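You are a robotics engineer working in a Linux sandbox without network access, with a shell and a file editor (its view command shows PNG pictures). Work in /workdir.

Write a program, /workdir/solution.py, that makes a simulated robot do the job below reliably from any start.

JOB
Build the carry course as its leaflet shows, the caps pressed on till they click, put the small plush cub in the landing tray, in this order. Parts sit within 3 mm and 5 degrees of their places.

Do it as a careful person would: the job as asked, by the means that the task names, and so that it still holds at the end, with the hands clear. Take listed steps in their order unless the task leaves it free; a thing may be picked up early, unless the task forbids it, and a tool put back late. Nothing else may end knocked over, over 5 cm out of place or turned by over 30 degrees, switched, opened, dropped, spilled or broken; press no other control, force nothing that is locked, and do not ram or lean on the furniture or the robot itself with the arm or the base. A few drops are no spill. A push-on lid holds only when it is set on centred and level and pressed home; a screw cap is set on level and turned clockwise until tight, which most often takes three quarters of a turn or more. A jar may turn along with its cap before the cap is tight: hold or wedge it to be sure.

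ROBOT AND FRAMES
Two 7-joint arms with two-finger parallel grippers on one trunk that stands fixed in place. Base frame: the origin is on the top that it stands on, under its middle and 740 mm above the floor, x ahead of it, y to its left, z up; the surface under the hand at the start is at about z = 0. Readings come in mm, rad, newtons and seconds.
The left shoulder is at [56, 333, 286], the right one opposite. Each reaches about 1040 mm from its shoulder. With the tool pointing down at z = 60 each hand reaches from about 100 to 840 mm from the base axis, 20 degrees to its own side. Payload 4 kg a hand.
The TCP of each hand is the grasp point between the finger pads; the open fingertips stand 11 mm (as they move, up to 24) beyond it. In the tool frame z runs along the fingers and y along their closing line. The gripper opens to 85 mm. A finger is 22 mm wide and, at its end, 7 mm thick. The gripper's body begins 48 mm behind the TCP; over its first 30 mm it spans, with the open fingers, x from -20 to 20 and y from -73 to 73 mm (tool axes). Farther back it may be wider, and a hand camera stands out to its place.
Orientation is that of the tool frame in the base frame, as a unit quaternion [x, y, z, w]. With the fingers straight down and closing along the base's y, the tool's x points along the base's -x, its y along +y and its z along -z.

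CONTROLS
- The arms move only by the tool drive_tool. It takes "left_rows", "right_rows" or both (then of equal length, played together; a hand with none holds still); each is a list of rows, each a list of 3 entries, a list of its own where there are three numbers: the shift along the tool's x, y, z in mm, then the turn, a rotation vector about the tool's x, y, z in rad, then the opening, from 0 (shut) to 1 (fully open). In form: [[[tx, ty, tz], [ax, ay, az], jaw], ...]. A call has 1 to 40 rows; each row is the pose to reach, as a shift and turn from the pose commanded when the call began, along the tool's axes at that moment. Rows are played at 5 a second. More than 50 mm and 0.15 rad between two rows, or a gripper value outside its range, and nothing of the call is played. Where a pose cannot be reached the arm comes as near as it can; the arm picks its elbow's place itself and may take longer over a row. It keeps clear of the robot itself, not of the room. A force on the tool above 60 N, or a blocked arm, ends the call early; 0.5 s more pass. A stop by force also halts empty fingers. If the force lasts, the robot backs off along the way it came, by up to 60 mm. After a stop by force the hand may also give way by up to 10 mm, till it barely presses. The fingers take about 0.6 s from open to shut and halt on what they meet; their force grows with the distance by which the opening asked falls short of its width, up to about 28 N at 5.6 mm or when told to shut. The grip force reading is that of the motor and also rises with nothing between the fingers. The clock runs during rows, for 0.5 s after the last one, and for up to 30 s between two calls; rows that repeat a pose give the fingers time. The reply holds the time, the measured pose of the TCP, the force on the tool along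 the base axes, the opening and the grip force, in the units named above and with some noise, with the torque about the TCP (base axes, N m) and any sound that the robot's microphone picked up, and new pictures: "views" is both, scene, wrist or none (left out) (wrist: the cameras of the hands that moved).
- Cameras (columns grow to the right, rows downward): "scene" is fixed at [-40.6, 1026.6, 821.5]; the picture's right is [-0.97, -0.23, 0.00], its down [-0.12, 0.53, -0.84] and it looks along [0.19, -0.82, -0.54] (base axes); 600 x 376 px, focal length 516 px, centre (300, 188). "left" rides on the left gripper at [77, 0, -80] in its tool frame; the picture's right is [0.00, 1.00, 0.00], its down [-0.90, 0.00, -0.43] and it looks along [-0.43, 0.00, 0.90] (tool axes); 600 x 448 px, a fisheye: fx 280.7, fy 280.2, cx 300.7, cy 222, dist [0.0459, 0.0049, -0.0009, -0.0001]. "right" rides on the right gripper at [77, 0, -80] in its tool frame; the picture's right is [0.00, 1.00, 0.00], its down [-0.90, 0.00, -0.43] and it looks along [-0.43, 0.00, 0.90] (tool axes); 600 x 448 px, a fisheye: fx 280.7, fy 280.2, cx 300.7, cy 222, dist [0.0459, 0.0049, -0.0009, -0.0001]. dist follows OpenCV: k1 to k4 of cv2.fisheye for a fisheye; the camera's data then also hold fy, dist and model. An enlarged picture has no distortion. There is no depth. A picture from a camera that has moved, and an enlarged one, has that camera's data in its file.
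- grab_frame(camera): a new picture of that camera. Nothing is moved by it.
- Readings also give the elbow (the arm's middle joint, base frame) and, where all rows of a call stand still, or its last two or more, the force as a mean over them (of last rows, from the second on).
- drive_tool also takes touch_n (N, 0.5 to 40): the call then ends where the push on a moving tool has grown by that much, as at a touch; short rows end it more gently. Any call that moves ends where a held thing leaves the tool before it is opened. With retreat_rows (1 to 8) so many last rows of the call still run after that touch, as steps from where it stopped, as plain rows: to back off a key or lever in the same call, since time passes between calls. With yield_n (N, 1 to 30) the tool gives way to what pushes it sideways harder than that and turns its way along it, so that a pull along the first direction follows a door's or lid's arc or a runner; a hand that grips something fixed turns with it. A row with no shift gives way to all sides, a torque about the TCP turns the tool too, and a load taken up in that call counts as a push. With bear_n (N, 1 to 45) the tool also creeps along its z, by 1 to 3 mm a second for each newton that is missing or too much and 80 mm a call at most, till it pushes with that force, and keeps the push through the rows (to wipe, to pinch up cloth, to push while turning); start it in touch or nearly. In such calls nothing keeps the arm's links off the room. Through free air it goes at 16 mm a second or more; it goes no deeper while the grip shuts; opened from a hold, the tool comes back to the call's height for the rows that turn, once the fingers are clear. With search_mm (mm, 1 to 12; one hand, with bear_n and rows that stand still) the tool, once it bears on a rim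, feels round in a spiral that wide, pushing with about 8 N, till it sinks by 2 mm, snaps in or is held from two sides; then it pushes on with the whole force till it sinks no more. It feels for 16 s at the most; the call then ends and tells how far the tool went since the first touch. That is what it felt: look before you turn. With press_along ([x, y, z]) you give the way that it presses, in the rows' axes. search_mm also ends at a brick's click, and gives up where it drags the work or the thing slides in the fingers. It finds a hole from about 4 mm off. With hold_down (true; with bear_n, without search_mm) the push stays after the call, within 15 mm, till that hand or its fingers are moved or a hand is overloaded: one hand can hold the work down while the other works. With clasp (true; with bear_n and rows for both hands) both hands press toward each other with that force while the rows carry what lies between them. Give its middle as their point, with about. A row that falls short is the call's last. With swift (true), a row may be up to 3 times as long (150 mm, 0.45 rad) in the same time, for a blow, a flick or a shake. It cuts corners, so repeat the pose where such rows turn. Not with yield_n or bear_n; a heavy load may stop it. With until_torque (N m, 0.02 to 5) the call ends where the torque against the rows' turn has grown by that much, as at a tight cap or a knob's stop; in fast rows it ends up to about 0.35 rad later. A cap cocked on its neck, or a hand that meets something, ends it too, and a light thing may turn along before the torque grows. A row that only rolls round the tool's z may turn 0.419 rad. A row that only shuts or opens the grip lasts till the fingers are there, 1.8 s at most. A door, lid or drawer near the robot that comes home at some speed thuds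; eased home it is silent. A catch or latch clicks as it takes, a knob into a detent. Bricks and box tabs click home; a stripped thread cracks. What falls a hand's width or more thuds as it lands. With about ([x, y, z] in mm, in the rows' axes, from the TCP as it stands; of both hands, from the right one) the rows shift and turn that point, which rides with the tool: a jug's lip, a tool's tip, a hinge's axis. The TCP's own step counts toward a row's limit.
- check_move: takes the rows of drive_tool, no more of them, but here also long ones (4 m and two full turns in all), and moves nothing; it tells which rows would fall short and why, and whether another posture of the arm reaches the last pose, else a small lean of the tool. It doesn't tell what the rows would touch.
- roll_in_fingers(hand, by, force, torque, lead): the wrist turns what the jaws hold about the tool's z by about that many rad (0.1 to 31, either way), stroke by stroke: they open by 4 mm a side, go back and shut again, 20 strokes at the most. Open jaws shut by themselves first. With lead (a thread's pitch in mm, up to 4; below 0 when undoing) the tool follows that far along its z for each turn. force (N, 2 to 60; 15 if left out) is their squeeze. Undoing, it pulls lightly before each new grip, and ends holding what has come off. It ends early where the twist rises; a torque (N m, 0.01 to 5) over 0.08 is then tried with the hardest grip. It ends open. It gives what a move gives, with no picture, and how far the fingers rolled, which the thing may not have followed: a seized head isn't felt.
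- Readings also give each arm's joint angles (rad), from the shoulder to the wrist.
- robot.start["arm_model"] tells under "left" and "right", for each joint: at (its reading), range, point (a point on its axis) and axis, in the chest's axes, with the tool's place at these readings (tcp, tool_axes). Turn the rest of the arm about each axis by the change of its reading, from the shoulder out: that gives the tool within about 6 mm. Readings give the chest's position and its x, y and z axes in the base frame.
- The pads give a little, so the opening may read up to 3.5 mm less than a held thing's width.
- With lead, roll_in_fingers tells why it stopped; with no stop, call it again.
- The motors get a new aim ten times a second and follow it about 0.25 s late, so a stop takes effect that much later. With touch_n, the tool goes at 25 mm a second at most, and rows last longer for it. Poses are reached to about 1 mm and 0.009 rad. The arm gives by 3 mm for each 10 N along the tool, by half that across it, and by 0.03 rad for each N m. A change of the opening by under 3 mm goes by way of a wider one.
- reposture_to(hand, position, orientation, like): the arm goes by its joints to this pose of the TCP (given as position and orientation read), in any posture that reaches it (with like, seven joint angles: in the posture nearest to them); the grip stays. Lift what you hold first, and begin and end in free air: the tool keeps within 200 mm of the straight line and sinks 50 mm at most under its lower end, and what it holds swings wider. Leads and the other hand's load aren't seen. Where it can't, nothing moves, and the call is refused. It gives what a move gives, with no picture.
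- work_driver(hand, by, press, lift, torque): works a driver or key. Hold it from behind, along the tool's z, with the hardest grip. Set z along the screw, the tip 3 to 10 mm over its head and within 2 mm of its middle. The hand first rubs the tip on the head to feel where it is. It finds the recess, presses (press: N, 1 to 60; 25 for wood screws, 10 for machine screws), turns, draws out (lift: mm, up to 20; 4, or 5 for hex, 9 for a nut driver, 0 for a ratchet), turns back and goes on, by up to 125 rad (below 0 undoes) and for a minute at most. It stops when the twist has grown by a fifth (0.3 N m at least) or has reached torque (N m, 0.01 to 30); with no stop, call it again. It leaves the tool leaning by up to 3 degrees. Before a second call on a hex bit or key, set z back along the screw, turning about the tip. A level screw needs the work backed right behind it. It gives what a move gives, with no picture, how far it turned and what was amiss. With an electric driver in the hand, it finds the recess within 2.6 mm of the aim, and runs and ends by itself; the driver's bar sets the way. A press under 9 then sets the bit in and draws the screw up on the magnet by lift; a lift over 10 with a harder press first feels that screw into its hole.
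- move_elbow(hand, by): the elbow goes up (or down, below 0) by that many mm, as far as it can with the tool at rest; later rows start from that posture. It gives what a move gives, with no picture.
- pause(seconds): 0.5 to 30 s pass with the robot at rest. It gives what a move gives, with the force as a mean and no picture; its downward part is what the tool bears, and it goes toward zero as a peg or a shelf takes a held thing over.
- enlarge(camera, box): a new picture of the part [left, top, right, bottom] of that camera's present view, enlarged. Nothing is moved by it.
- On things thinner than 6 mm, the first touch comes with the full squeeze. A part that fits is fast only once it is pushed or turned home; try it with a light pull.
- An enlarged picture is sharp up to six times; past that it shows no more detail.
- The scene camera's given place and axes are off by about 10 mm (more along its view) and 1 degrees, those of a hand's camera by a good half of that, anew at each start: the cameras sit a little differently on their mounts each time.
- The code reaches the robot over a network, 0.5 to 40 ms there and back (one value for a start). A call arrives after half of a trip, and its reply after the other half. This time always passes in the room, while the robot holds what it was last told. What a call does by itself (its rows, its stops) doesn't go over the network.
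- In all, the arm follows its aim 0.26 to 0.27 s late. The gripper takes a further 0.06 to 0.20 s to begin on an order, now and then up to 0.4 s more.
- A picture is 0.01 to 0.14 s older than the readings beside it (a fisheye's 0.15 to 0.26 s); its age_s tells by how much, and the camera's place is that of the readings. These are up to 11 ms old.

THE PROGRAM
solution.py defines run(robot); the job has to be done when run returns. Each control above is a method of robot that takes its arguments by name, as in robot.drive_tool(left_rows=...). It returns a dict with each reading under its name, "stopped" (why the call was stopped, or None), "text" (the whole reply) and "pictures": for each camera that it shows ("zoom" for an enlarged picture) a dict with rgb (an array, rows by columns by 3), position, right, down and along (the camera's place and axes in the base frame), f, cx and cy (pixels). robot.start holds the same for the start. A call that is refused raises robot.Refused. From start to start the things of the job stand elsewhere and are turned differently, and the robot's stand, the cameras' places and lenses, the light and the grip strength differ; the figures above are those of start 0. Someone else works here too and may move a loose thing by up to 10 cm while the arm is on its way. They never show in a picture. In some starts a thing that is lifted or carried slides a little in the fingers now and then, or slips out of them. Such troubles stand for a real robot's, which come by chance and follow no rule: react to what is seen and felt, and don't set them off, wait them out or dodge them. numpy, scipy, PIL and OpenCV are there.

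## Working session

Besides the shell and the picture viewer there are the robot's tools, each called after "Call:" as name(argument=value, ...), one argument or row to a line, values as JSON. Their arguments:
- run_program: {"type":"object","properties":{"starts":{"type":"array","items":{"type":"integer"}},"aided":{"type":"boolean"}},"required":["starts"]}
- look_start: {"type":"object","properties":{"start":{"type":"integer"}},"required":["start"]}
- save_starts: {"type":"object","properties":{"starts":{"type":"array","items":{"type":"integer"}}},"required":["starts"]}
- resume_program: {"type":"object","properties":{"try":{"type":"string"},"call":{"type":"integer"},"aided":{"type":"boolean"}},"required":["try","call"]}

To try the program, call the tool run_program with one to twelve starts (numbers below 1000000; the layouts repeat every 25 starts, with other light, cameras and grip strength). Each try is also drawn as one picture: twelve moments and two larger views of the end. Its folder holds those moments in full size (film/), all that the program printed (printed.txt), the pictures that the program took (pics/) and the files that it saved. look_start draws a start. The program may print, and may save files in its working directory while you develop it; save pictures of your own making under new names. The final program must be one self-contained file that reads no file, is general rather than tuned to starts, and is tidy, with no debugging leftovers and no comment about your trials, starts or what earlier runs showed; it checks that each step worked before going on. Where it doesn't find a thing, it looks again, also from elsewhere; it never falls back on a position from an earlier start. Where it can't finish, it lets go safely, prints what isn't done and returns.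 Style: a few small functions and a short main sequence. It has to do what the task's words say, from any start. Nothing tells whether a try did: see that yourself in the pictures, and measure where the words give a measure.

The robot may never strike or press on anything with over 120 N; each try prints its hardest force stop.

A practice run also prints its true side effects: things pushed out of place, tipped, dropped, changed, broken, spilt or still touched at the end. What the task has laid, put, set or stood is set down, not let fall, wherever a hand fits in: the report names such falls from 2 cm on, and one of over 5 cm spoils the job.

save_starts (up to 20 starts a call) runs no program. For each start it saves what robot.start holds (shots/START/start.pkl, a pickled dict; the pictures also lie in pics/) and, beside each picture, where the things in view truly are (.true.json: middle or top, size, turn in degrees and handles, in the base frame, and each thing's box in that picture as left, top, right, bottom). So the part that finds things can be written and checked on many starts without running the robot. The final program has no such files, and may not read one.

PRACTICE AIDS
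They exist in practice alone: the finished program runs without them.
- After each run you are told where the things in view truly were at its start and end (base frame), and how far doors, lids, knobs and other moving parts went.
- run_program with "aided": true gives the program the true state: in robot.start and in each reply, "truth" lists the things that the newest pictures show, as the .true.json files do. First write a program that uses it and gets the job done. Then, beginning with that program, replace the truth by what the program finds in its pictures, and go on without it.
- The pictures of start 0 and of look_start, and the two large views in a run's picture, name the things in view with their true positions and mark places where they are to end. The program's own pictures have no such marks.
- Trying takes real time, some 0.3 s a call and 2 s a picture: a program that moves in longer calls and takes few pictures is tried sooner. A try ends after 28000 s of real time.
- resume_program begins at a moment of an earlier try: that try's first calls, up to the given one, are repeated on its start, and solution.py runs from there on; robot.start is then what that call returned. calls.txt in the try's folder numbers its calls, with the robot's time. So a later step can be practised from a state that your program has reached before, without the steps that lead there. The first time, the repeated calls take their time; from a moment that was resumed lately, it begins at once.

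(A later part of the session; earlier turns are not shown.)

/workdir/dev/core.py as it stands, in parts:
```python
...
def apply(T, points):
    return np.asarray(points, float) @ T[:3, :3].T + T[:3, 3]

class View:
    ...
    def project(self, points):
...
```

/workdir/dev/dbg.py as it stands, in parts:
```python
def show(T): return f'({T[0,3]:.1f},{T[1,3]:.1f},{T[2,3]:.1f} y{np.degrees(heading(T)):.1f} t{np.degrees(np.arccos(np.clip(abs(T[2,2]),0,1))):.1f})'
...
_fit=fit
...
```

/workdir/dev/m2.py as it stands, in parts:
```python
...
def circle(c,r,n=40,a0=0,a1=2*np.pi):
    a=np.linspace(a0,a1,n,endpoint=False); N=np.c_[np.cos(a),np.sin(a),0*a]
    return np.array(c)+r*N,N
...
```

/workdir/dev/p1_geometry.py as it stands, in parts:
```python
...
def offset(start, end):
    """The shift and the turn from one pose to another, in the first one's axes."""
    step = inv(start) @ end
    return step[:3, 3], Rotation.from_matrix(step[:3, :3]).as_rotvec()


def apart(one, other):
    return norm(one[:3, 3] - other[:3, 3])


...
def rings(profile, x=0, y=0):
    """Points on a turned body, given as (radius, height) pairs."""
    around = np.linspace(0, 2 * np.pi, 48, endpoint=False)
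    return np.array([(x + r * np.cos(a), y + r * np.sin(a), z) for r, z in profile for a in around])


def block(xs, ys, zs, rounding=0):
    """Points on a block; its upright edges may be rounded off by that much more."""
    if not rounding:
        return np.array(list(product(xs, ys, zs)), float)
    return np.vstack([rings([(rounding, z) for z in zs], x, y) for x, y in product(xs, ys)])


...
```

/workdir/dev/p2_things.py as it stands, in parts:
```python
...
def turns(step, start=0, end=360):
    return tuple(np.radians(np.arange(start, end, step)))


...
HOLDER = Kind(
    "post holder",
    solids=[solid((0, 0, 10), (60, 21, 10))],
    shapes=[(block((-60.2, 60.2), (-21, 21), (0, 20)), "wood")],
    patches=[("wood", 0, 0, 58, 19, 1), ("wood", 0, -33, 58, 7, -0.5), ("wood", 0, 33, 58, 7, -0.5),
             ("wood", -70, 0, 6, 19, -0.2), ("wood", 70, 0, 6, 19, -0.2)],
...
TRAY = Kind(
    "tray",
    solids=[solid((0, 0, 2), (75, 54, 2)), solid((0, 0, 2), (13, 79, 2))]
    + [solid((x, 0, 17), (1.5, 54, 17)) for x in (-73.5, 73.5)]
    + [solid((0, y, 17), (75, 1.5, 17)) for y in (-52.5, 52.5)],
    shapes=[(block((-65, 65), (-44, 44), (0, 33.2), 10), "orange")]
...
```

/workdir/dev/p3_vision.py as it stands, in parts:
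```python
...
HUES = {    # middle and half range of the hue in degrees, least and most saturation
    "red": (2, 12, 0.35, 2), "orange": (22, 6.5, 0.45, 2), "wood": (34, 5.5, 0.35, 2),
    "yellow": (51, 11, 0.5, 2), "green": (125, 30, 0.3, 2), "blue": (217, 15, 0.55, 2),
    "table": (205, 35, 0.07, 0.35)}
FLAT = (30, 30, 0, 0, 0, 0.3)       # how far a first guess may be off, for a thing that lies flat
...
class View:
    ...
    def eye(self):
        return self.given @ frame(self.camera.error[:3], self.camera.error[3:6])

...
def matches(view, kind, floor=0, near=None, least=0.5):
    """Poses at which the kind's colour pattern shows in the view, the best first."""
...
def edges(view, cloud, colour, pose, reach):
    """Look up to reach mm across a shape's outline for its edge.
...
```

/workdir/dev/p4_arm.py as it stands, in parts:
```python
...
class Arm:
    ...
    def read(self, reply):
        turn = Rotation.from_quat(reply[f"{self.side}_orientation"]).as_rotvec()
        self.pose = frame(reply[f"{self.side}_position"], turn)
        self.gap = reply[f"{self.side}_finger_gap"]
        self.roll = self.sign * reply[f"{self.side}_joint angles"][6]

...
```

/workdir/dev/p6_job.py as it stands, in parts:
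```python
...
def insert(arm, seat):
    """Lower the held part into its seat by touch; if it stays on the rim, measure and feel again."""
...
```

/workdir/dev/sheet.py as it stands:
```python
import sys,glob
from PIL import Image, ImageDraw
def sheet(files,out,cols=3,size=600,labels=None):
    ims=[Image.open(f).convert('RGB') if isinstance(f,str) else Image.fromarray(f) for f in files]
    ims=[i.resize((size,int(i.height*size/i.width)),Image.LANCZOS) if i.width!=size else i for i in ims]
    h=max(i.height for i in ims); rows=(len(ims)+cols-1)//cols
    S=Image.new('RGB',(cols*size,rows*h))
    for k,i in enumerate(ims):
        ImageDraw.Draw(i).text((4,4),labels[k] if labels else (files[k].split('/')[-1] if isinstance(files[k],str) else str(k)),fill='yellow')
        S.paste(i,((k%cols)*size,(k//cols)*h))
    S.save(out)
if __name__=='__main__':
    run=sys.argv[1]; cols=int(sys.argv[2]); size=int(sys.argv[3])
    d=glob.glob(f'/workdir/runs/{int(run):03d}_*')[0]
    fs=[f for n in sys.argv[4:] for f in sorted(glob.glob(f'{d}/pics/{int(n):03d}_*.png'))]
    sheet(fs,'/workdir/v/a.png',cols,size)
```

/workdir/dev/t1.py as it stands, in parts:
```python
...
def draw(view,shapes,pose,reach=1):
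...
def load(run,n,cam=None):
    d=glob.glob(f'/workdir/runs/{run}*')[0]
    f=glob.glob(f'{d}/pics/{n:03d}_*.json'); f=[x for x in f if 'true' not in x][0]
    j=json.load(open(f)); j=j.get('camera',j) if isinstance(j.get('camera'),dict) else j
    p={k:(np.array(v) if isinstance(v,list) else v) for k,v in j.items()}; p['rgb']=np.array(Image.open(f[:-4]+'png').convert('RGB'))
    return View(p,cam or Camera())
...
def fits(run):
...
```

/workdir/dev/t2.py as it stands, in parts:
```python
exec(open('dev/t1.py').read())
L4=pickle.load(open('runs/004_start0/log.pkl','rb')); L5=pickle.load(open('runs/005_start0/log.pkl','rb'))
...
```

```bash
cd /workdir; cut -c1-170 runs/010_start0/printed.txt | head -64
```

```text
hold [0.3 0.6 2.6] aim [ 0. -0.  0.] rot [ 0.11  0.11 -0.11] 20.4 [0.466, 0.3, 0.007, 2.278, -0.005, 0.56, -0.454]
hold [0.3 0.6 2.6] aim [ 0. -0.  0.] rot [ 0.11  0.11 -0.  ] 21.1 [0.466, 0.3, 0.007, 2.278, -0.005, 0.56, -0.454]
hold [0.3 0.6 2.6] aim [ 0. -0.  0.] rot [ 0.11  0.11 -0.  ] 21.9 [0.466, 0.3, 0.007, 2.278, -0.005, 0.56, -0.454]
hold [0.3 0.6 2.6] aim [ 0. -0.  0.] rot [ 0.11  0.11 -0.  ] 22.6 [0.466, 0.3, 0.007, 2.278, -0.005, 0.56, -0.454]
hold5 [0.3 0.6 2.6] aim [ 0. -0.  0.] rot [ 0.11  0.11 -0.  ] 24.2 [0.466, 0.3, 0.007, 2.278, -0.005, 0.56, -0.454]
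hold5 [0.3 0.6 2.6] aim [ 0. -0.  0.] rot [ 0.11  0.11 -0.  ] 25.7 [0.466, 0.3, 0.007, 2.278, -0.005, 0.56, -0.454]
hold5 [0.3 0.6 2.6] aim [ 0. -0.  0.] rot [ 0.11  0.11 -0.  ] 27.3 [0.466, 0.3, 0.007, 2.278, -0.005, 0.56, -0.454]
pause [0.3 0.6 2.6] aim [ 0. -0.  0.] rot [ 0.11  0.11 -0.  ] 27.3 [0.466, 0.3, 0.007, 2.278, -0.005, 0.56, -0.454]
pause [0.3 0.6 2.6] aim [ 0. -0.  0.] rot [ 0.11  0.11 -0.  ] 27.3 [0.466, 0.3, 0.007, 2.278, -0.005, 0.56, -0.454]
down touch [ 0.   0.6 -7.7] aim [  0.   0. -10.] rot [ 0.11  0.11 -0.  ] 31.3 [0.466, 0.328, 0.007, 2.292, -0.007, 0.52, -0.452]
up [-0.1  0.8  1.5] aim [0. 0. 0.] rot [ 0.11  0.23 -0.11] 32.1 [0.466, 0.302, 0.007, 2.281, -0.005, 0.555, -0.454]
down touch [ 0.2  0.7 -8.7] aim [  0.   0. -10.] rot [ 0.11  0.11 -0.  ] 33.0 [0.466, 0.332, 0.007, 2.292, -0.007, 0.517, -0.454]
up [ 0.  -0.6  0.6] aim [0. 0. 0.] rot [ 0.11  0.23 -0.  ] 33.8 [0.463, 0.304, 0.007, 2.283, -0.005, 0.552, -0.45]
down touch [-0.1 -1.4 -9.5] aim [  0.   0. -10.] rot [ 0.11  0.11 -0.  ] 34.7 [0.459, 0.332, 0.007, 2.297, -0.007, 0.511, -0.447]
up [ 0.9 -0.7  0.9] aim [0. 0. 0.] rot [ 0.11  0.23 -0.  ] 35.5 [0.461, 0.304, 0.007, 2.281, -0.005, 0.553, -0.449]
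down touch [ 0.2  0.2 -8. ] aim [  0.   0. -10.] rot [ 0.11  0.11 -0.11] 36.4 [0.464, 0.328, 0.007, 2.292, -0.005, 0.52, -0.452]
up [-0.5 -0.3  1.2] aim [0. 0. 0.] rot [ 0.11  0.23 -0.11] 37.2 [0.464, 0.302, 0.007, 2.283, -0.005, 0.553, -0.452]
down [-0.2 -0.1 -9.2] aim [  0.   0. -10.] rot [ 0.11  0.11 -0.  ] 37.9 [0.463, 0.332, 0.005, 2.293, -0.005, 0.515, -0.452]
up [-0.9 -0.4  0.6] aim [0. 0. 0.] rot [ 0.11  0.11 -0.11] 38.7 [0.464, 0.304, 0.007, 2.285, -0.005, 0.552, -0.452]
down [-0.4  0.  -9.3] aim [  0.   0. -10.] rot [ 0.11  0.11 -0.  ] 39.5 [0.463, 0.332, 0.005, 2.295, -0.005, 0.513, -0.452]
up [-0.9 -0.4 -0.7] aim [0. 0. 0.] rot [ 0.11  0.23 -0.  ] 40.2 [0.464, 0.305, 0.005, 2.286, -0.005, 0.546, -0.452]
down [-0.6  1.  -9.3] aim [  0.   0. -10.] rot [ 0.11  0.11 -0.11] 41.0 [0.468, 0.332, 0.005, 2.295, -0.005, 0.513, -0.456]
up [-0.4  0.6 -1.2] aim [0. 0. 0.] rot [ 0.11  0.11 -0.  ] 41.7 [0.466, 0.309, 0.005, 2.285, -0.005, 0.546, -0.456]
down [-0.4  0.8 -9.6] aim [  0.   0. -10.] rot [ 0.11  0.11 -0.  ] 42.5 [0.466, 0.333, 0.005, 2.295, -0.005, 0.511, -0.456]
up [-0.7  0.9  0. ] aim [0. 0. 0.] rot [ 0.11  0.23 -0.  ] 43.2 [0.466, 0.305, 0.005, 2.283, -0.005, 0.55, -0.456]
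step touch [-0.3  0.6 -2.8] aim [ 0.  0. -2.] rot [ 0.11  0.11 -0.  ] 44.1 [0.464, 0.314, 0.005, 2.285, -0.005, 0.541, -0.454]
step touch [ 0.   0.8 -4.6] aim [ 0.  0. -4.] rot [ 0.11  0.11 -0.  ] 44.9 [0.464, 0.319, 0.005, 2.288, -0.005, 0.532, -0.454]
step touch [ 1.3 -0.2 -6.9] aim [ 0.  0. -6.] rot [ 0.11  0.11 -0.  ] 45.6 [0.461, 0.326, 0.005, 2.288, -0.005, 0.525, -0.45]
step touch [ 0.1 -0.4 -8.9] aim [ 0.  0. -8.] rot [ 0.11  0.11 -0.11] 46.4 [0.463, 0.33, 0.005, 2.293, -0.005, 0.515, -0.45]
step touch [ -0.1  -0.4 -10.8] aim [  0.   0. -10.] rot [ 0.11  0.11 -0.  ] 47.1 [0.461, 0.335, 0.005, 2.297, -0.005, 0.506, -0.45]
step touch [  0.1  -0.3 -13.4] aim [  0.   0. -12.] rot [ 0.11  0.11 -0.  ] 47.9 [0.461, 0.344, 0.005, 2.299, -0.005, 0.497, -0.45]
step touch [  0.3  -1.1 -14.6] aim [  0.   0. -14.] rot [ 0.11  0.11 -0.  ] 48.7 [0.457, 0.346, 0.005, 2.3, -0.005, 0.492, -0.447]
step touch [ -0.1   0.  -15.4] aim [  0.   0. -16.] rot [ 0.11  0.11 -0.11] 49.4 [0.463, 0.349, 0.005, 2.302, -0.005, 0.489, -0.45]
step [ -0.7  -0.5 -17.9] aim [  0.   0. -18.] rot [ 0.11  0.11 -0.  ] 50.2 [0.463, 0.354, 0.005, 2.307, -0.005, 0.478, -0.452]
step [  0.4   0.  -19.7] aim [  0.   0. -20.] rot [ 0.11  0.11 -0.  ] 50.9 [0.461, 0.361, 0.005, 2.306, -0.005, 0.471, -0.45]
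step [ -0.6  -0.3 -22.6] aim [  0.   0. -22.] rot [ 0.11  0.11 -0.11] 51.7 [0.463, 0.368, 0.005, 2.311, -0.005, 0.461, -0.45]
step [ -0.8  -0.4 -24.7] aim [  0.   0. -24.] rot [ 0.11  0.11 -0.  ] 52.4 [0.463, 0.374, 0.005, 2.314, -0.007, 0.45, -0.45]
step [ -1.   -0.4 -27. ] aim [  0.   0. -26.] rot [ 0.11  0.11 -0.  ] 53.2 [0.463, 0.38, 0.005, 2.318, -0.007, 0.442, -0.45]
step [  0.3  -1.  -29.2] aim [  0.   0. -28.] rot [ 0.11  0.11 -0.  ] 54.0 [0.457, 0.387, 0.005, 2.318, -0.007, 0.435, -0.447]
step [ -1.1  -0.7 -31.1] aim [  0.   0. -30.] rot [ 0.11  0.11 -0.11] 54.7 [0.463, 0.393, 0.005, 2.323, -0.007, 0.424, -0.45]
step [  0.7  -1.2 -32.3] aim [  0.   0. -32.] rot [ 0.11  0.11 -0.11] 55.5 [0.457, 0.398, 0.005, 2.32, -0.007, 0.421, -0.445]
x [  0.4  -0.2 -32.5] aim [  0.5   0.  -32. ] rot [ 0.11  0.11 -0.11] 56.2 [0.461, 0.398, 0.005, 2.32, -0.007, 0.421, -0.45]
x [  1.5   0.  -32.7] aim [  1.   0. -32.] rot [ 0.11  0.11 -0.  ] 57.0 [0.459, 0.4, 0.005, 2.316, -0.007, 0.422, -0.449]
x [  1.4   0.  -32.7] aim [  1.5   0.  -32. ] rot [ 0.11  0.11 -0.  ] 57.7 [0.461, 0.4, 0.005, 2.318, -0.007, 0.422, -0.449]
x [  1.4   0.1 -32.7] aim [  2.   0. -32.] rot [ 0.11  0.11 -0.  ] 58.5 [0.461, 0.4, 0.005, 2.318, -0.007, 0.422, -0.449]
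x [  2.5   0.4 -32.5] aim [  2.5   0.  -32. ] rot [ 0.11  0.11 -0.  ] 59.2 [0.459, 0.401, 0.005, 2.314, -0.007, 0.424, -0.447]
x [  2.4   0.4 -32.6] aim [  3.   0. -32.] rot [ 0.11  0.11 -0.  ] 60.0 [0.459, 0.401, 0.005, 2.314, -0.007, 0.424, -0.449]
-x [  2.4   0.4 -32.5] aim [  2.5   0.  -32. ] rot [ 0.11  0.11 -0.  ] 60.7 [0.459, 0.401, 0.005, 2.314, -0.007, 0.424, -0.449]
-x [  2.5   0.2 -31.4] aim [  2.   0. -32.] rot [ 0.11  0.23 -0.  ] 61.5 [0.459, 0.398, 0.005, 2.313, -0.007, 0.428, -0.449]
-x [  1.7  -0.9 -31.5] aim [  1.5   0.  -32. ] rot [ 0.11  0.11 -0.  ] 62.2 [0.456, 0.396, 0.005, 2.316, -0.007, 0.426, -0.445]
-x [  0.6   0.  -31.6] aim [  1.   0. -32.] rot [ 0.11  0.11 -0.11] 63.0 [0.461, 0.394, 0.005, 2.32, -0.007, 0.424, -0.45]
-x [  0.7   0.  -31.5] aim [  0.5   0.  -32. ] rot [ 0.11  0.11 -0.  ] 63.8 [0.461, 0.394, 0.005, 2.318, -0.007, 0.424, -0.449]
-x [ -0.4  -0.4 -31.5] aim [  0.   0. -32.] rot [ 0.11  0.11 -0.  ] 64.5 [0.461, 0.394, 0.005, 2.321, -0.007, 0.422, -0.45]
y [ -0.7   0.5 -31.4] aim [  0.    0.5 -32. ] rot [ 0.11  0.11 -0.11] 65.3 [0.466, 0.394, 0.005, 2.321, -0.007, 0.424, -0.454]
y [ -0.7   0.4 -31.5] aim [  0.   1. -32.] rot [ 0.11  0.11 -0.  ] 66.0 [0.464, 0.394, 0.005, 2.321, -0.007, 0.424, -0.454]
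y [  0.    1.9 -31.3] aim [  0.    1.5 -32. ] rot [ 0.11  0.23 -0.11] 66.8 [0.469, 0.396, 0.005, 2.318, -0.007, 0.424, -0.456]
y [ -0.1   1.8 -31.5] aim [  0.   2. -32.] rot [ 0.11  0.11 -0.  ] 67.5 [0.468, 0.396, 0.005, 2.318, -0.007, 0.426, -0.456]
y [ -0.3   2.9 -31.5] aim [  0.    2.5 -32. ] rot [ 0.11  0.11 -0.11] 68.3 [0.473, 0.396, 0.005, 2.318, -0.007, 0.426, -0.459]
y [ -0.4   2.8 -31.5] aim [  0.   3. -32.] rot [ 0.11  0.11 -0.11] 69.0 [0.471, 0.396, 0.005, 2.318, -0.007, 0.426, -0.459]
-y [ -0.3   2.9 -31.5] aim [  0.    2.5 -32. ] rot [ 0.11  0.11 -0.11] 69.8 [0.471, 0.396, 0.005, 2.318, -0.007, 0.426, -0.459]
-y [ -0.4   1.8 -32.6] aim [  0.   2. -32.] rot [ 0.11  0.11 -0.  ] 70.6 [0.468, 0.4, 0.005, 2.32, -0.007, 0.421, -0.456]
-y [ -0.3   2.  -32.5] aim [  0.    1.5 -32. ] rot [ 0.11  0.11 -0.11] 71.3 [0.468, 0.4, 0.005, 2.32, -0.007, 0.421, -0.456]
-y [  0.2   1.1 -31.5] aim [  0.   1. -32.] rot [ 0.11  0.11 -0.  ] 72.1 [0.464, 0.396, 0.005, 2.318, -0.007, 0.424, -0.452]
-y [ -0.6  -0.4 -31.7] aim [  0.    0.5 -32. ] rot [ 0.11  0.11 -0.  ] 72.8 [0.461, 0.394, 0.005, 2.321, -0.007, 0.422, -0.45]
```

```bash
cd /workdir; cat > /tmp/a.py <<'E'
exec(open('dev/t1.py').read())
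from scipy.optimize import minimize
F=[e for e in fits('009') if e['kind']=='cap']
HUES['yellow']=(51,11,0.25,2)
def shape(p): 
    R,h,H,a=p
    return [(rings([(R,0)]+[(a+(R-a)*np.cos(t),h+(H-h)*np.sin(t)) for t in turns(15,0,91)]),'yellow')]
D=[]
for e in F:
    e['v']=e['views']()
def run(p,verbose=False):
    tot=[]
    for e in F:
        sl=e['slack']
        if sl[0]==5: continue
        g=e['out'][0].copy(); g[2,3]=e['guess'][2,3]
        pose,sh=_fit(e['v'],shape(p),g,(3,3,0,0,0,0),None,(2,1,1))
        E=edges(e['v'][0],*shape(p)[0],pose,1.5); v=e['v'][0]
        r=((v.project(apply(pose,E[:,:3]))-E[:,3:5])*E[:,5:7]).sum(1)/(v.data['f']/apart(v.eye(),pose))
        r=r[E[:,7]>0]
        tot.append((sh,np.mean(np.minimum(r**2,0.25))**.5))
    return np.mean(tot,0)
for p in [(10.5,12.3,22.3,0.8),(10.5,14,22,3),(10.5,15,22,4),(10.5,16,22,5),(10.5,17,22,5.5),(10.5,13,23.5,0),(10.5,14,23,1),(10.5,14,22.5,2),(10.3,15,22,4),(10.7,15,22,4)]:
    print(p,run(p).round(3))
E
time python3 /tmp/a.py
```

```text
(10.5, 12.3, 22.3, 0.8) [0.7  0.31]
(10.5, 14, 22, 3) [0.87 0.2 ]
(10.5, 15, 22, 4) [0.86 0.17]
(10.5, 16, 22, 5) [0.82 0.24]
(10.5, 17, 22, 5.5) [0.67 0.3 ]
(10.5, 13, 23.5, 0) [0.84 0.25]
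(10.5, 14, 23, 1) [0.86 0.19]
(10.5, 14, 22.5, 2) [0.86 0.19]
(10.3, 15, 22, 4) [0.86 0.22]
(10.7, 15, 22, 4) [0.8  0.27]
real	0m1.913s
user	0m1.806s
sys	0m0.156s
```

```bash
cd /workdir; cat >> /tmp/a.py <<'E'
r=minimize(lambda p:run(p)[1],(10.5,14.6,22.1,3.4),method='Nelder-Mead',options=dict(maxfev=120,initial_simplex=np.array((10.5,14.6,22.1,3.4))+np.vstack([np.zeros(4),np.diag([.1,.5,.3,.7])])))
print(r.x,run(r.x))
p=r.x
for e in F:
    if e['slack'][0]==5:
        for sl in [(5,0.3,5,0,0,0)]:
            pose,sh=_fit(e['v'],shape(p),e['guess'],sl,e['pivot'],(4,2,1,1)); print(e['run'],e['call'],offset(e['pivot'],pose)[0]-offset(e['pivot'],e['guess'])[0],round(sh,2))
    elif e['slack'][0]==0.5:
        pose,sh=_fit(e['v'],shape(p),e['guess'],e['slack'],None,(4,2,1,1)); print('seated',show(pose),round(sh,2))
    else:
        pose,sh=_fit(e['v'],shape(p),e['guess'],e['slack'],None); print('table',show(pose),round(sh,2))
G=fits('009')
ims=[draw(G[i]['views']()[0],TRAY.shapes,G[i]['out'][0]) for i in (26,96)]
print(ims[0].shape)
sheet(ims,'v/a.png',2,900)
E
time python3 /tmp/a.py | tail -n +11
```

```text
[10.5  14.4  22.    4.13] [0.87 0.16]
table (449.1,68.8,0.0 y-13.7 t0.0) 1.0
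table (449.0,69.0,0.0 y-5.5 t0.0) 0.94
009_start0 184 [ 1.29  0.13 -0.57] 0.57
seated (377.9,0.1,133.6 y59.7 t0.0) 0.85
table (297.1,323.7,0.0 y8.7 t0.0) 1.0
table (296.9,323.6,0.0 y7.9 t0.0) 0.79
009_start0 217 [ 1.44 -0.44 -0.63] 0.56
009_start0 223 [-1.56 -0.14  3.23] 0.56
009_start0 230 [-1.17  0.06  2.55] 0.63
seated (262.0,0.2,133.1 y-0.3 t0.0) 0.82
table (442.1,108.3,0.0 y-1.3 t0.0) 1.0
table (442.1,108.5,0.0 y-1.4 t0.0) 0.74
009_start2 172 [ 1.92  0.23 -1.4 ] 0.47
seated (377.5,0.8,134.1 y-0.2 t0.0) 0.76
table (242.6,402.5,0.0 y4.7 t0.0) 1.0
table (242.2,402.5,0.0 y6.5 t0.0) 0.81
009_start2 200 [ 1.04 -0.35 -0.88] 0.65
009_start2 206 [-1.75  0.31  3.25] 0.62
seated (261.7,0.2,133.5 y-30.2 t0.0) 0.72
table (324.3,255.2,0.0 y-4.1 t0.0) 0.97
table (324.2,255.2,0.0 y-14.4 t0.0) 0.75
009_start6 186 [ 1.53 -0.06 -1.05] 0.44
seated (378.6,-0.2,133.8 y-90.1 t0.0) 0.84
table (361.3,401.1,0.0 y-3.1 t0.0) 0.99
table (361.3,401.2,0.0 y-1.5 t0.0) 0.84
009_start6 216 [ 1.22 -0.06 -0.46] 0.41
seated (262.6,0.1,133.5 y59.9 t0.0) 0.73
(600, 600, 3)
real	0m15.848s
user	0m15.855s
sys	0m0.180s
```

View /workdir/v/a.png

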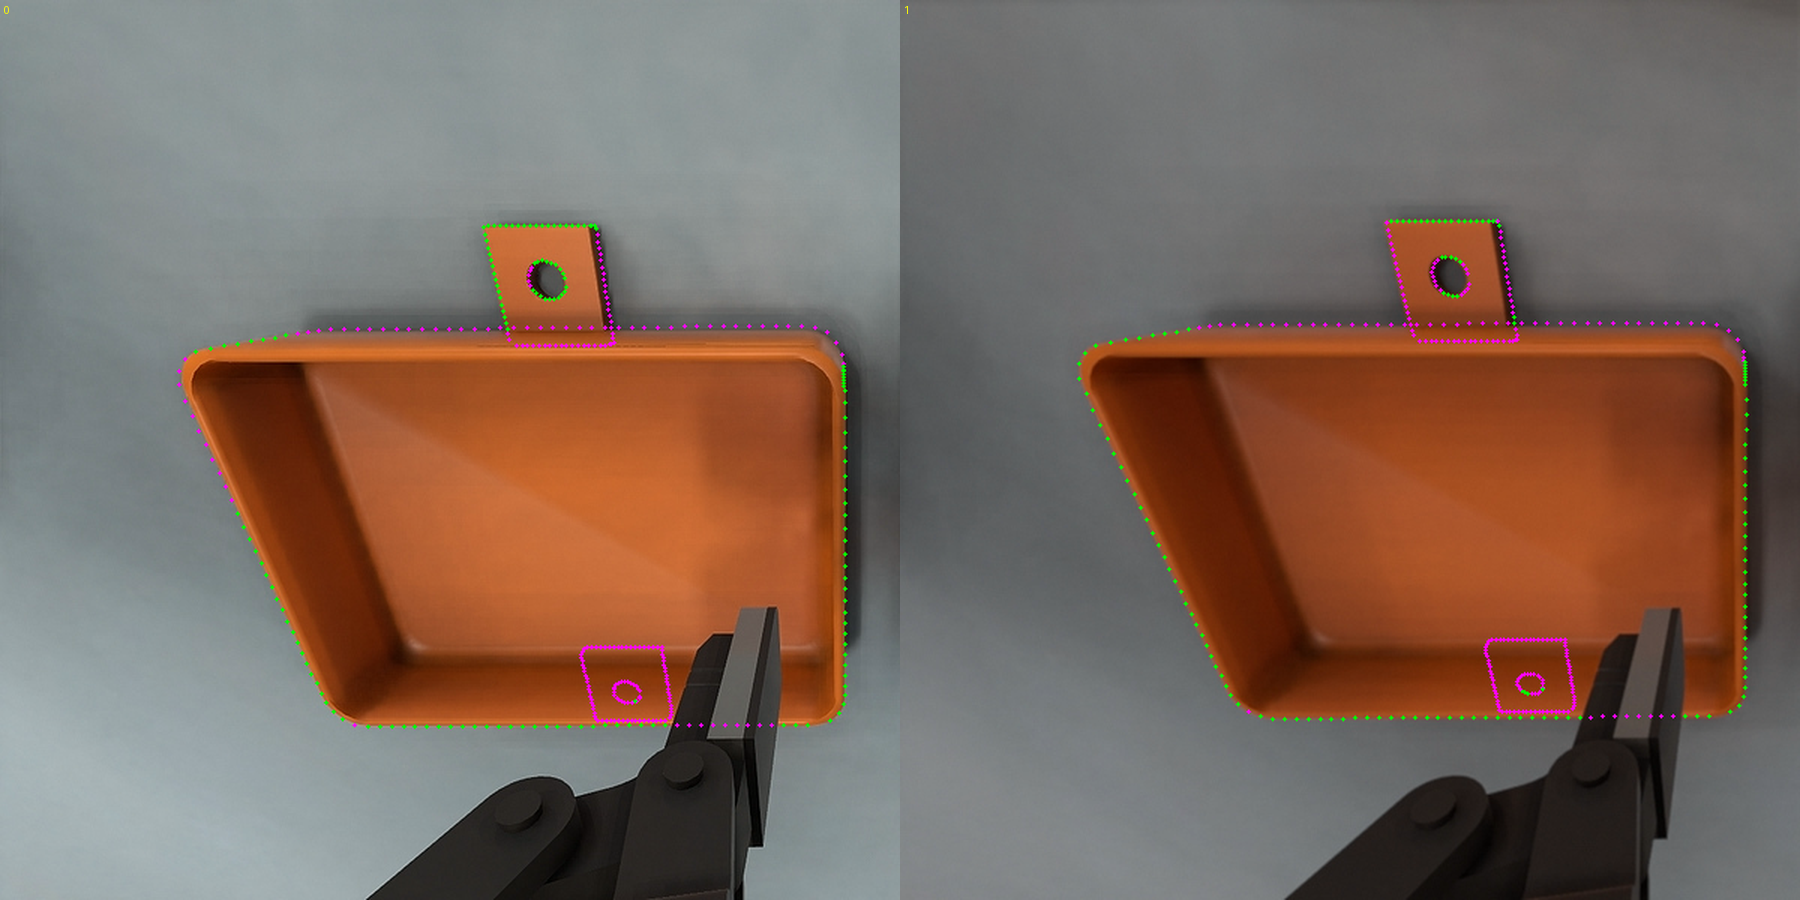

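```bash
cd /workdir; cat > /tmp/b.py <<'E'
exec(open('dev/t1.py').read())
from scipy.optimize import minimize
G=fits('009')
F=[e for e in G if e['kind']=='tray' and e['slack'][0]==30]
for e in F: e['v']=e['views']()
def shape(p): 
    X,Y,H,r,f,tw,tl,hr=p
    return [(np.vstack([block((-(X-r),X-r),(-(Y-r),Y-r),(f,H),r),block((-(X-r),X-r),(-(Y-r),Y-r),(0,),r-f)]),'orange')]+[(block((-tw,tw),(54*s,tl*s),(4,)),'orange') for s in(-1,1)]+[(rings([(hr,4)],0,y),None) for y in(-66,66)]
def run(p):
    tot=[]
    for e in F:
        pose,sh=_fit(e['v'],shape(p),e['out'][0],(3,3,0,0,0,.05),None,(2,1))
        v=e['v'][0]
        E=np.vstack([edges(v,*s,pose,1.5) for s in shape(p)])
        r=((v.project(apply(pose,E[:,:3]))-E[:,3:5])*E[:,5:7]).sum(1)/(v.data['f']/apart(v.eye(),pose))
        r=r[E[:,7]>0]
        tot.append((sh,np.mean(np.minimum(r**2,0.5))**.5))
    return np.mean(tot,0)
p=np.array((75,54,33.2,10,3,13,78.5,4.6)); print(run(p))
for it in range(2):
  for i,d in enumerate((.3,.3,.4,1,1,.2,.3,.15)):
    c=[]
    for k in (-2,-1,0,1,2):
        q=p.copy(); q[i]+=k*d/(1+it); c.append((run(q)[1],tuple(q)))
    p=np.array(min(c)[1])
  print(p,run(p))
HUES['yellow']=(51,11,0.25,2)
cs=[(rings([(10.5,0)]+[(4+6.5*np.cos(t),14.5+7.5*np.sin(t)) for t in turns(15,0,91)]),'yellow')]
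ims=[]
for i in (18,22,49,53,90,94):
    e=G[i]; v=e['views']()
    pose,sh=_fit(v,cs,e['guess'],(5,.3,5,0,0,0),e['pivot'],(4,2,1,1))
    im=draw(v[0],cs,pose)
    for r in edges(v[0],*cs[0],pose,1):
        if r[7]: cv2.circle(im,tuple(np.round(r[3:5]).astype(int)),2,(0,255,255),1)
    ims.append(im)
    for sl in ((1,.3,5,0,0,0),(.5,.3,5,0,0,0)):
        pose,sh=_fit(v,cs,e['guess'],sl,e['pivot'],(4,2,1,1)); print(sl,offset(e['pivot'],pose)[0]-offset(e['pivot'],e['guess'])[0],round(sh,2))
sheet(ims,'v/a.png',3,600)
E
time python3 /tmp/b.py
```

```text
[0.47 0.44]
[75.6 53.7 33.6 10.   4.  13.  78.5  4.6] [0.48 0.32]
[75.9  53.55 33.6  10.5   4.   13.   78.5   4.6 ] [0.48 0.28]
(1, 0.3, 5, 0, 0, 0) [0.67 0.15 0.15] 0.59
(0.5, 0.3, 5, 0, 0, 0) [0.27 0.2  0.6 ] 0.54
(1, 0.3, 5, 0, 0, 0) [ 0.87 -0.43  0.07] 0.59
(0.5, 0.3, 5, 0, 0, 0) [ 0.28 -0.35  0.81] 0.51
(1, 0.3, 5, 0, 0, 0) [0.7  0.16 0.07] 0.48
(0.5, 0.3, 5, 0, 0, 0) [0.25 0.18 0.51] 0.51
(1, 0.3, 5, 0, 0, 0) [ 0.64 -0.3  -0.41] 0.62
(0.5, 0.3, 5, 0, 0, 0) [ 0.26 -0.28  0.04] 0.59
(1, 0.3, 5, 0, 0, 0) [ 0.83 -0.16 -0.2 ] 0.43
(0.5, 0.3, 5, 0, 0, 0) [ 0.32 -0.16  0.41] 0.43
(1, 0.3, 5, 0, 0, 0) [ 0.61 -0.19  0.31] 0.46
(0.5, 0.3, 5, 0, 0, 0) [ 0.23 -0.22  0.72] 0.46
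real	0m7.368s
user	0m7.478s
sys	0m0.080s
```

View /workdir/v/a.png

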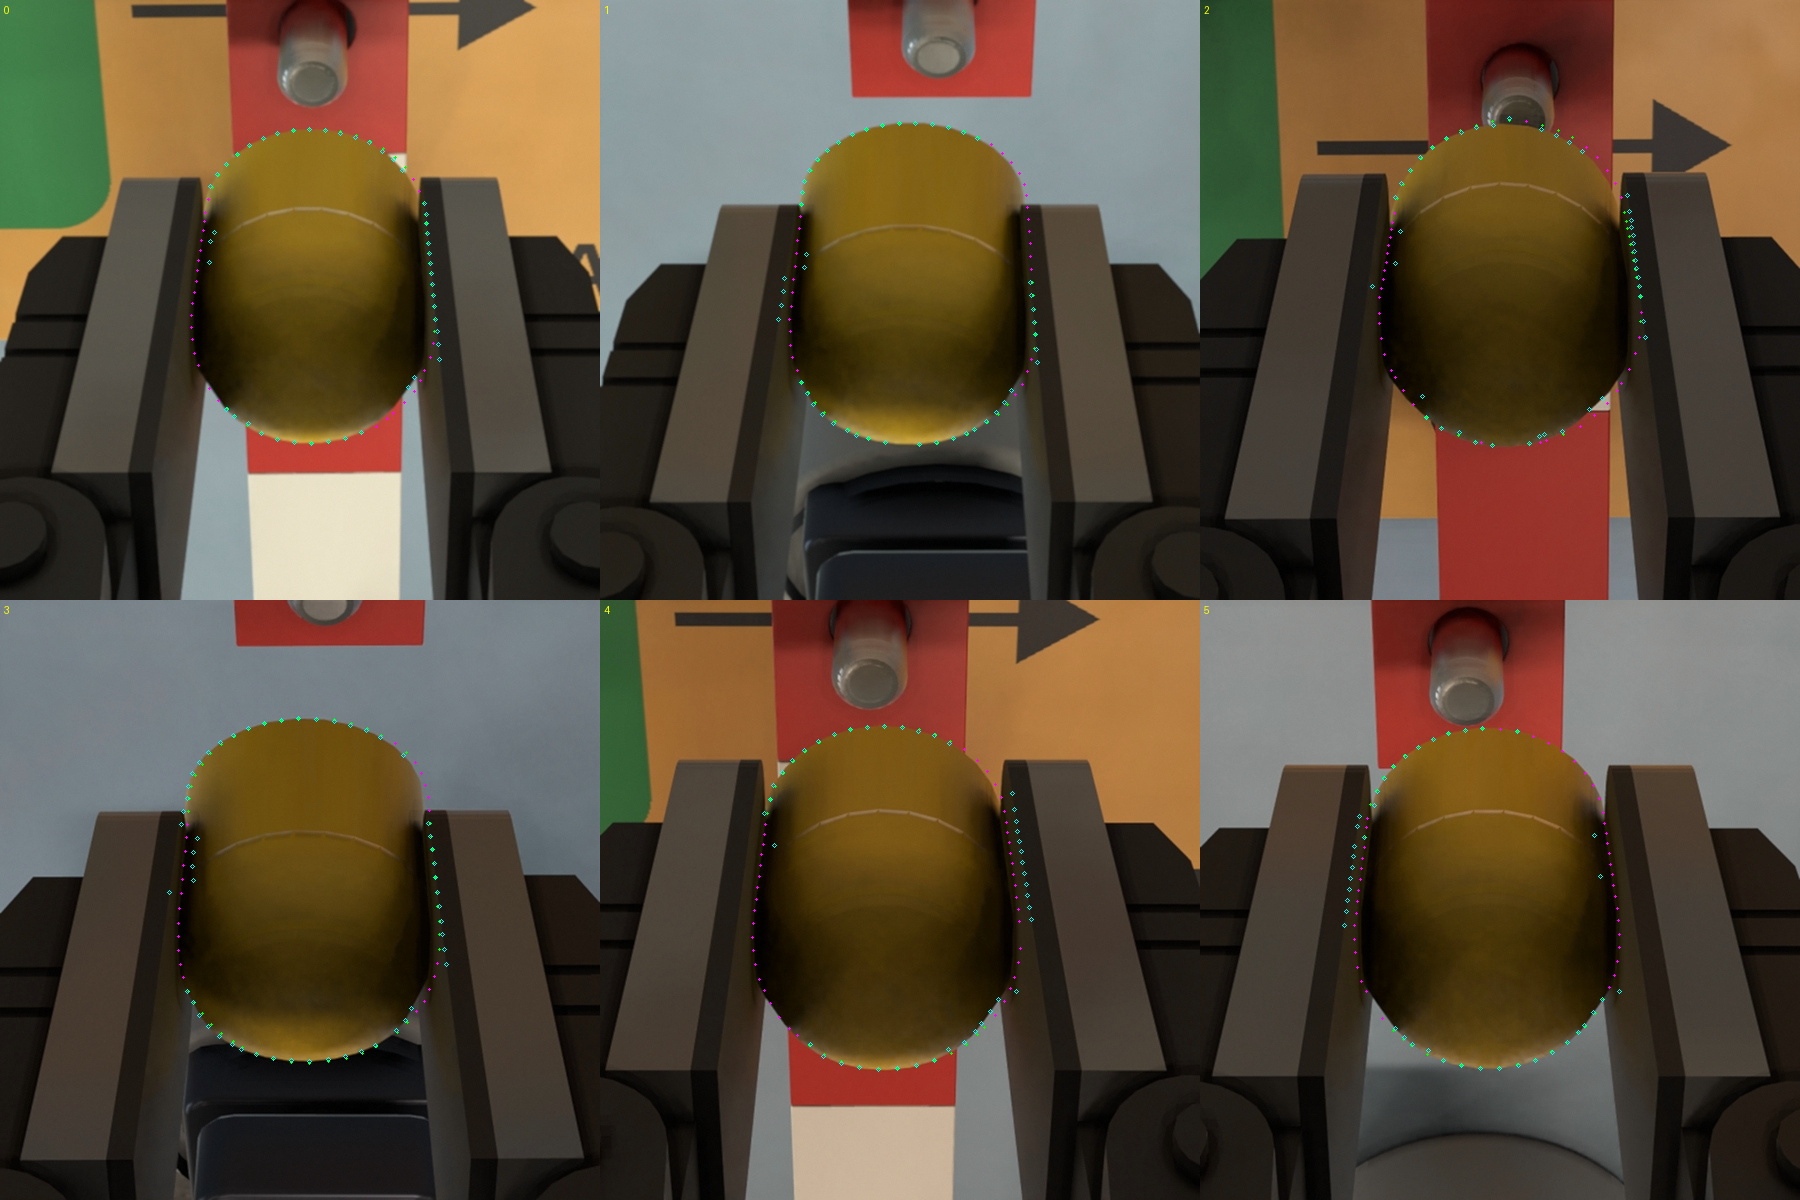

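```bash
cd /workdir; ls runs/009_start0/pics | head -30 | tr '\n' ' '; cat > /tmp/b.py <<'E'
exec(open('dev/t1.py').read())
G=fits('009')
ims=[]
for s in '0246':
    d=f'009_start{s}'
    cam=[e for e in G if e['run']==d and e['kind']=='post'][0]['cam']
    for f in sorted(glob.glob(f'runs/{d}/pics/*_left.png'))[:4]: print(f)
    n=[int(f.split('/')[-1][:3]) for f in sorted(glob.glob(f'runs/{d}/pics/*_left.png'))]
    v=load(d,[k for k in n if k>5][1],cam)
    p=next(matches(v,HOLDER)); q,sh=_fit([v],HOLDER.shapes,p,FLAT); print(show(p),show(q),sh)
    im=cv2.resize(v.data['rgb'],None,fx=5,fy=5,interpolation=cv2.INTER_CUBIC)
    for r in edges(v,*HOLDER.shapes[0],q,1):
        u=v.project(apply(q,r[:3])); cv2.circle(im,tuple(np.round(u*5+2).astype(int)),1,(0,255,0) if r[7] else (255,0,255),-1)
    c=(v.project(np.array([400,290,40.]))*5).astype(int)
    ims.append(im[max(c[1]-250,0):c[1]+250,c[0]-400:c[0]+400].copy())
sheet(ims,'v/a.png',2,800)
E
python3 /tmp/b.py
```

```text
000_left.json 000_left.png 000_right.json 000_right.png 000_scene.json 000_scene.png 009_right.json 009_right.png 011_right.json 011_right.png 014_zoom.json 014_zoom.png 020_zoom.json 020_zoom.png 025_zoom.json 025_zoom.png 029_zoom.json 029_zoom.png 039_left.json 039_left.png 041_zoom.json 041_zoom.png 047_zoom.json 047_zoom.png 052_zoom.json 052_zoom.png 057_zoom.json 057_zoom.png 063_left.json 063_left.png runs/009_start0/pics/000_left.png
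runs/009_start0/pics/039_left.png
runs/009_start0/pics/063_left.png
runs/009_start0/pics/065_left.png
(405.0,288.0,0.0 y90.0 t0.0) (400.7,294.6,0.0 y89.6 t0.0) 0.75625
runs/009_start2/pics/000_left.png
runs/009_start2/pics/040_left.png
runs/009_start2/pics/064_left.png
runs/009_start2/pics/066_left.png
(405.0,288.0,0.0 y90.0 t0.0) (399.8,291.3,0.0 y89.9 t0.0) 0.78125
runs/009_start4/pics/000_left.png
runs/009_start4/pics/039_left.png
runs/009_start4/pics/063_left.png
runs/009_start4/pics/065_left.png
(405.0,291.0,0.0 y90.0 t0.0) (400.6,294.6,0.0 y90.0 t0.0) 0.7625
runs/009_start6/pics/000_left.png
runs/009_start6/pics/039_left.png
runs/009_start6/pics/063_left.png
runs/009_start6/pics/065_left.png
(405.0,288.0,0.0 y90.0 t0.0) (400.8,294.6,0.0 y89.8 t0.0) 0.75625
```

View /workdir/v/a.png

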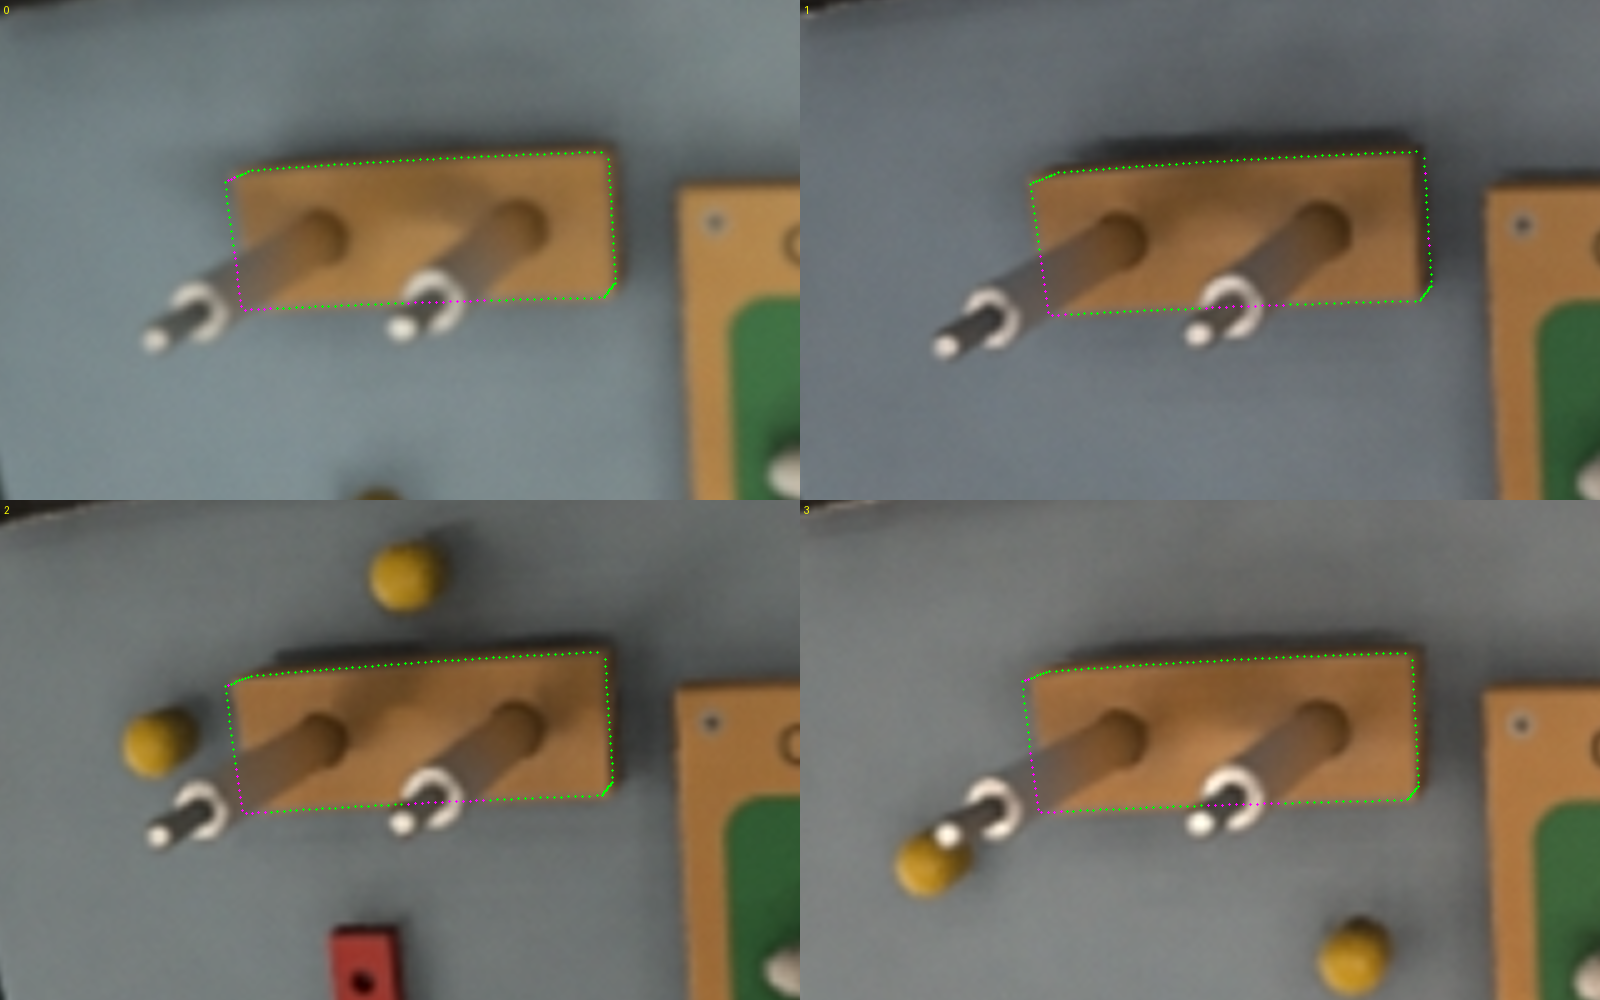

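```bash
cd /workdir; ls runs/009_start0/pics/*.png | tail -8; ls runs/009_start2/pics/*.png | tail -4; python3 - <<'E'
import sys,glob; sys.path.insert(0,'dev')
from sheet import sheet
a=sorted(glob.glob('runs/009_start0/pics/*.png'))[-4:]+sorted(glob.glob('runs/009_start2/pics/*.png'))[-2:]
sheet(a,'v/a.png',3,600)
E
```

```text
runs/009_start0/pics/304_zoom.png
runs/009_start0/pics/309_zoom.png
runs/009_start0/pics/315_zoom.png
runs/009_start0/pics/323_zoom.png
runs/009_start0/pics/331_left.png
runs/009_start0/pics/338_left.png
runs/009_start0/pics/354_left.png
runs/009_start0/pics/361_left.png
runs/009_start2/pics/301_zoom.png
runs/009_start2/pics/310_left.png
runs/009_start2/pics/316_left.png
runs/009_start2/pics/330_left.png
```

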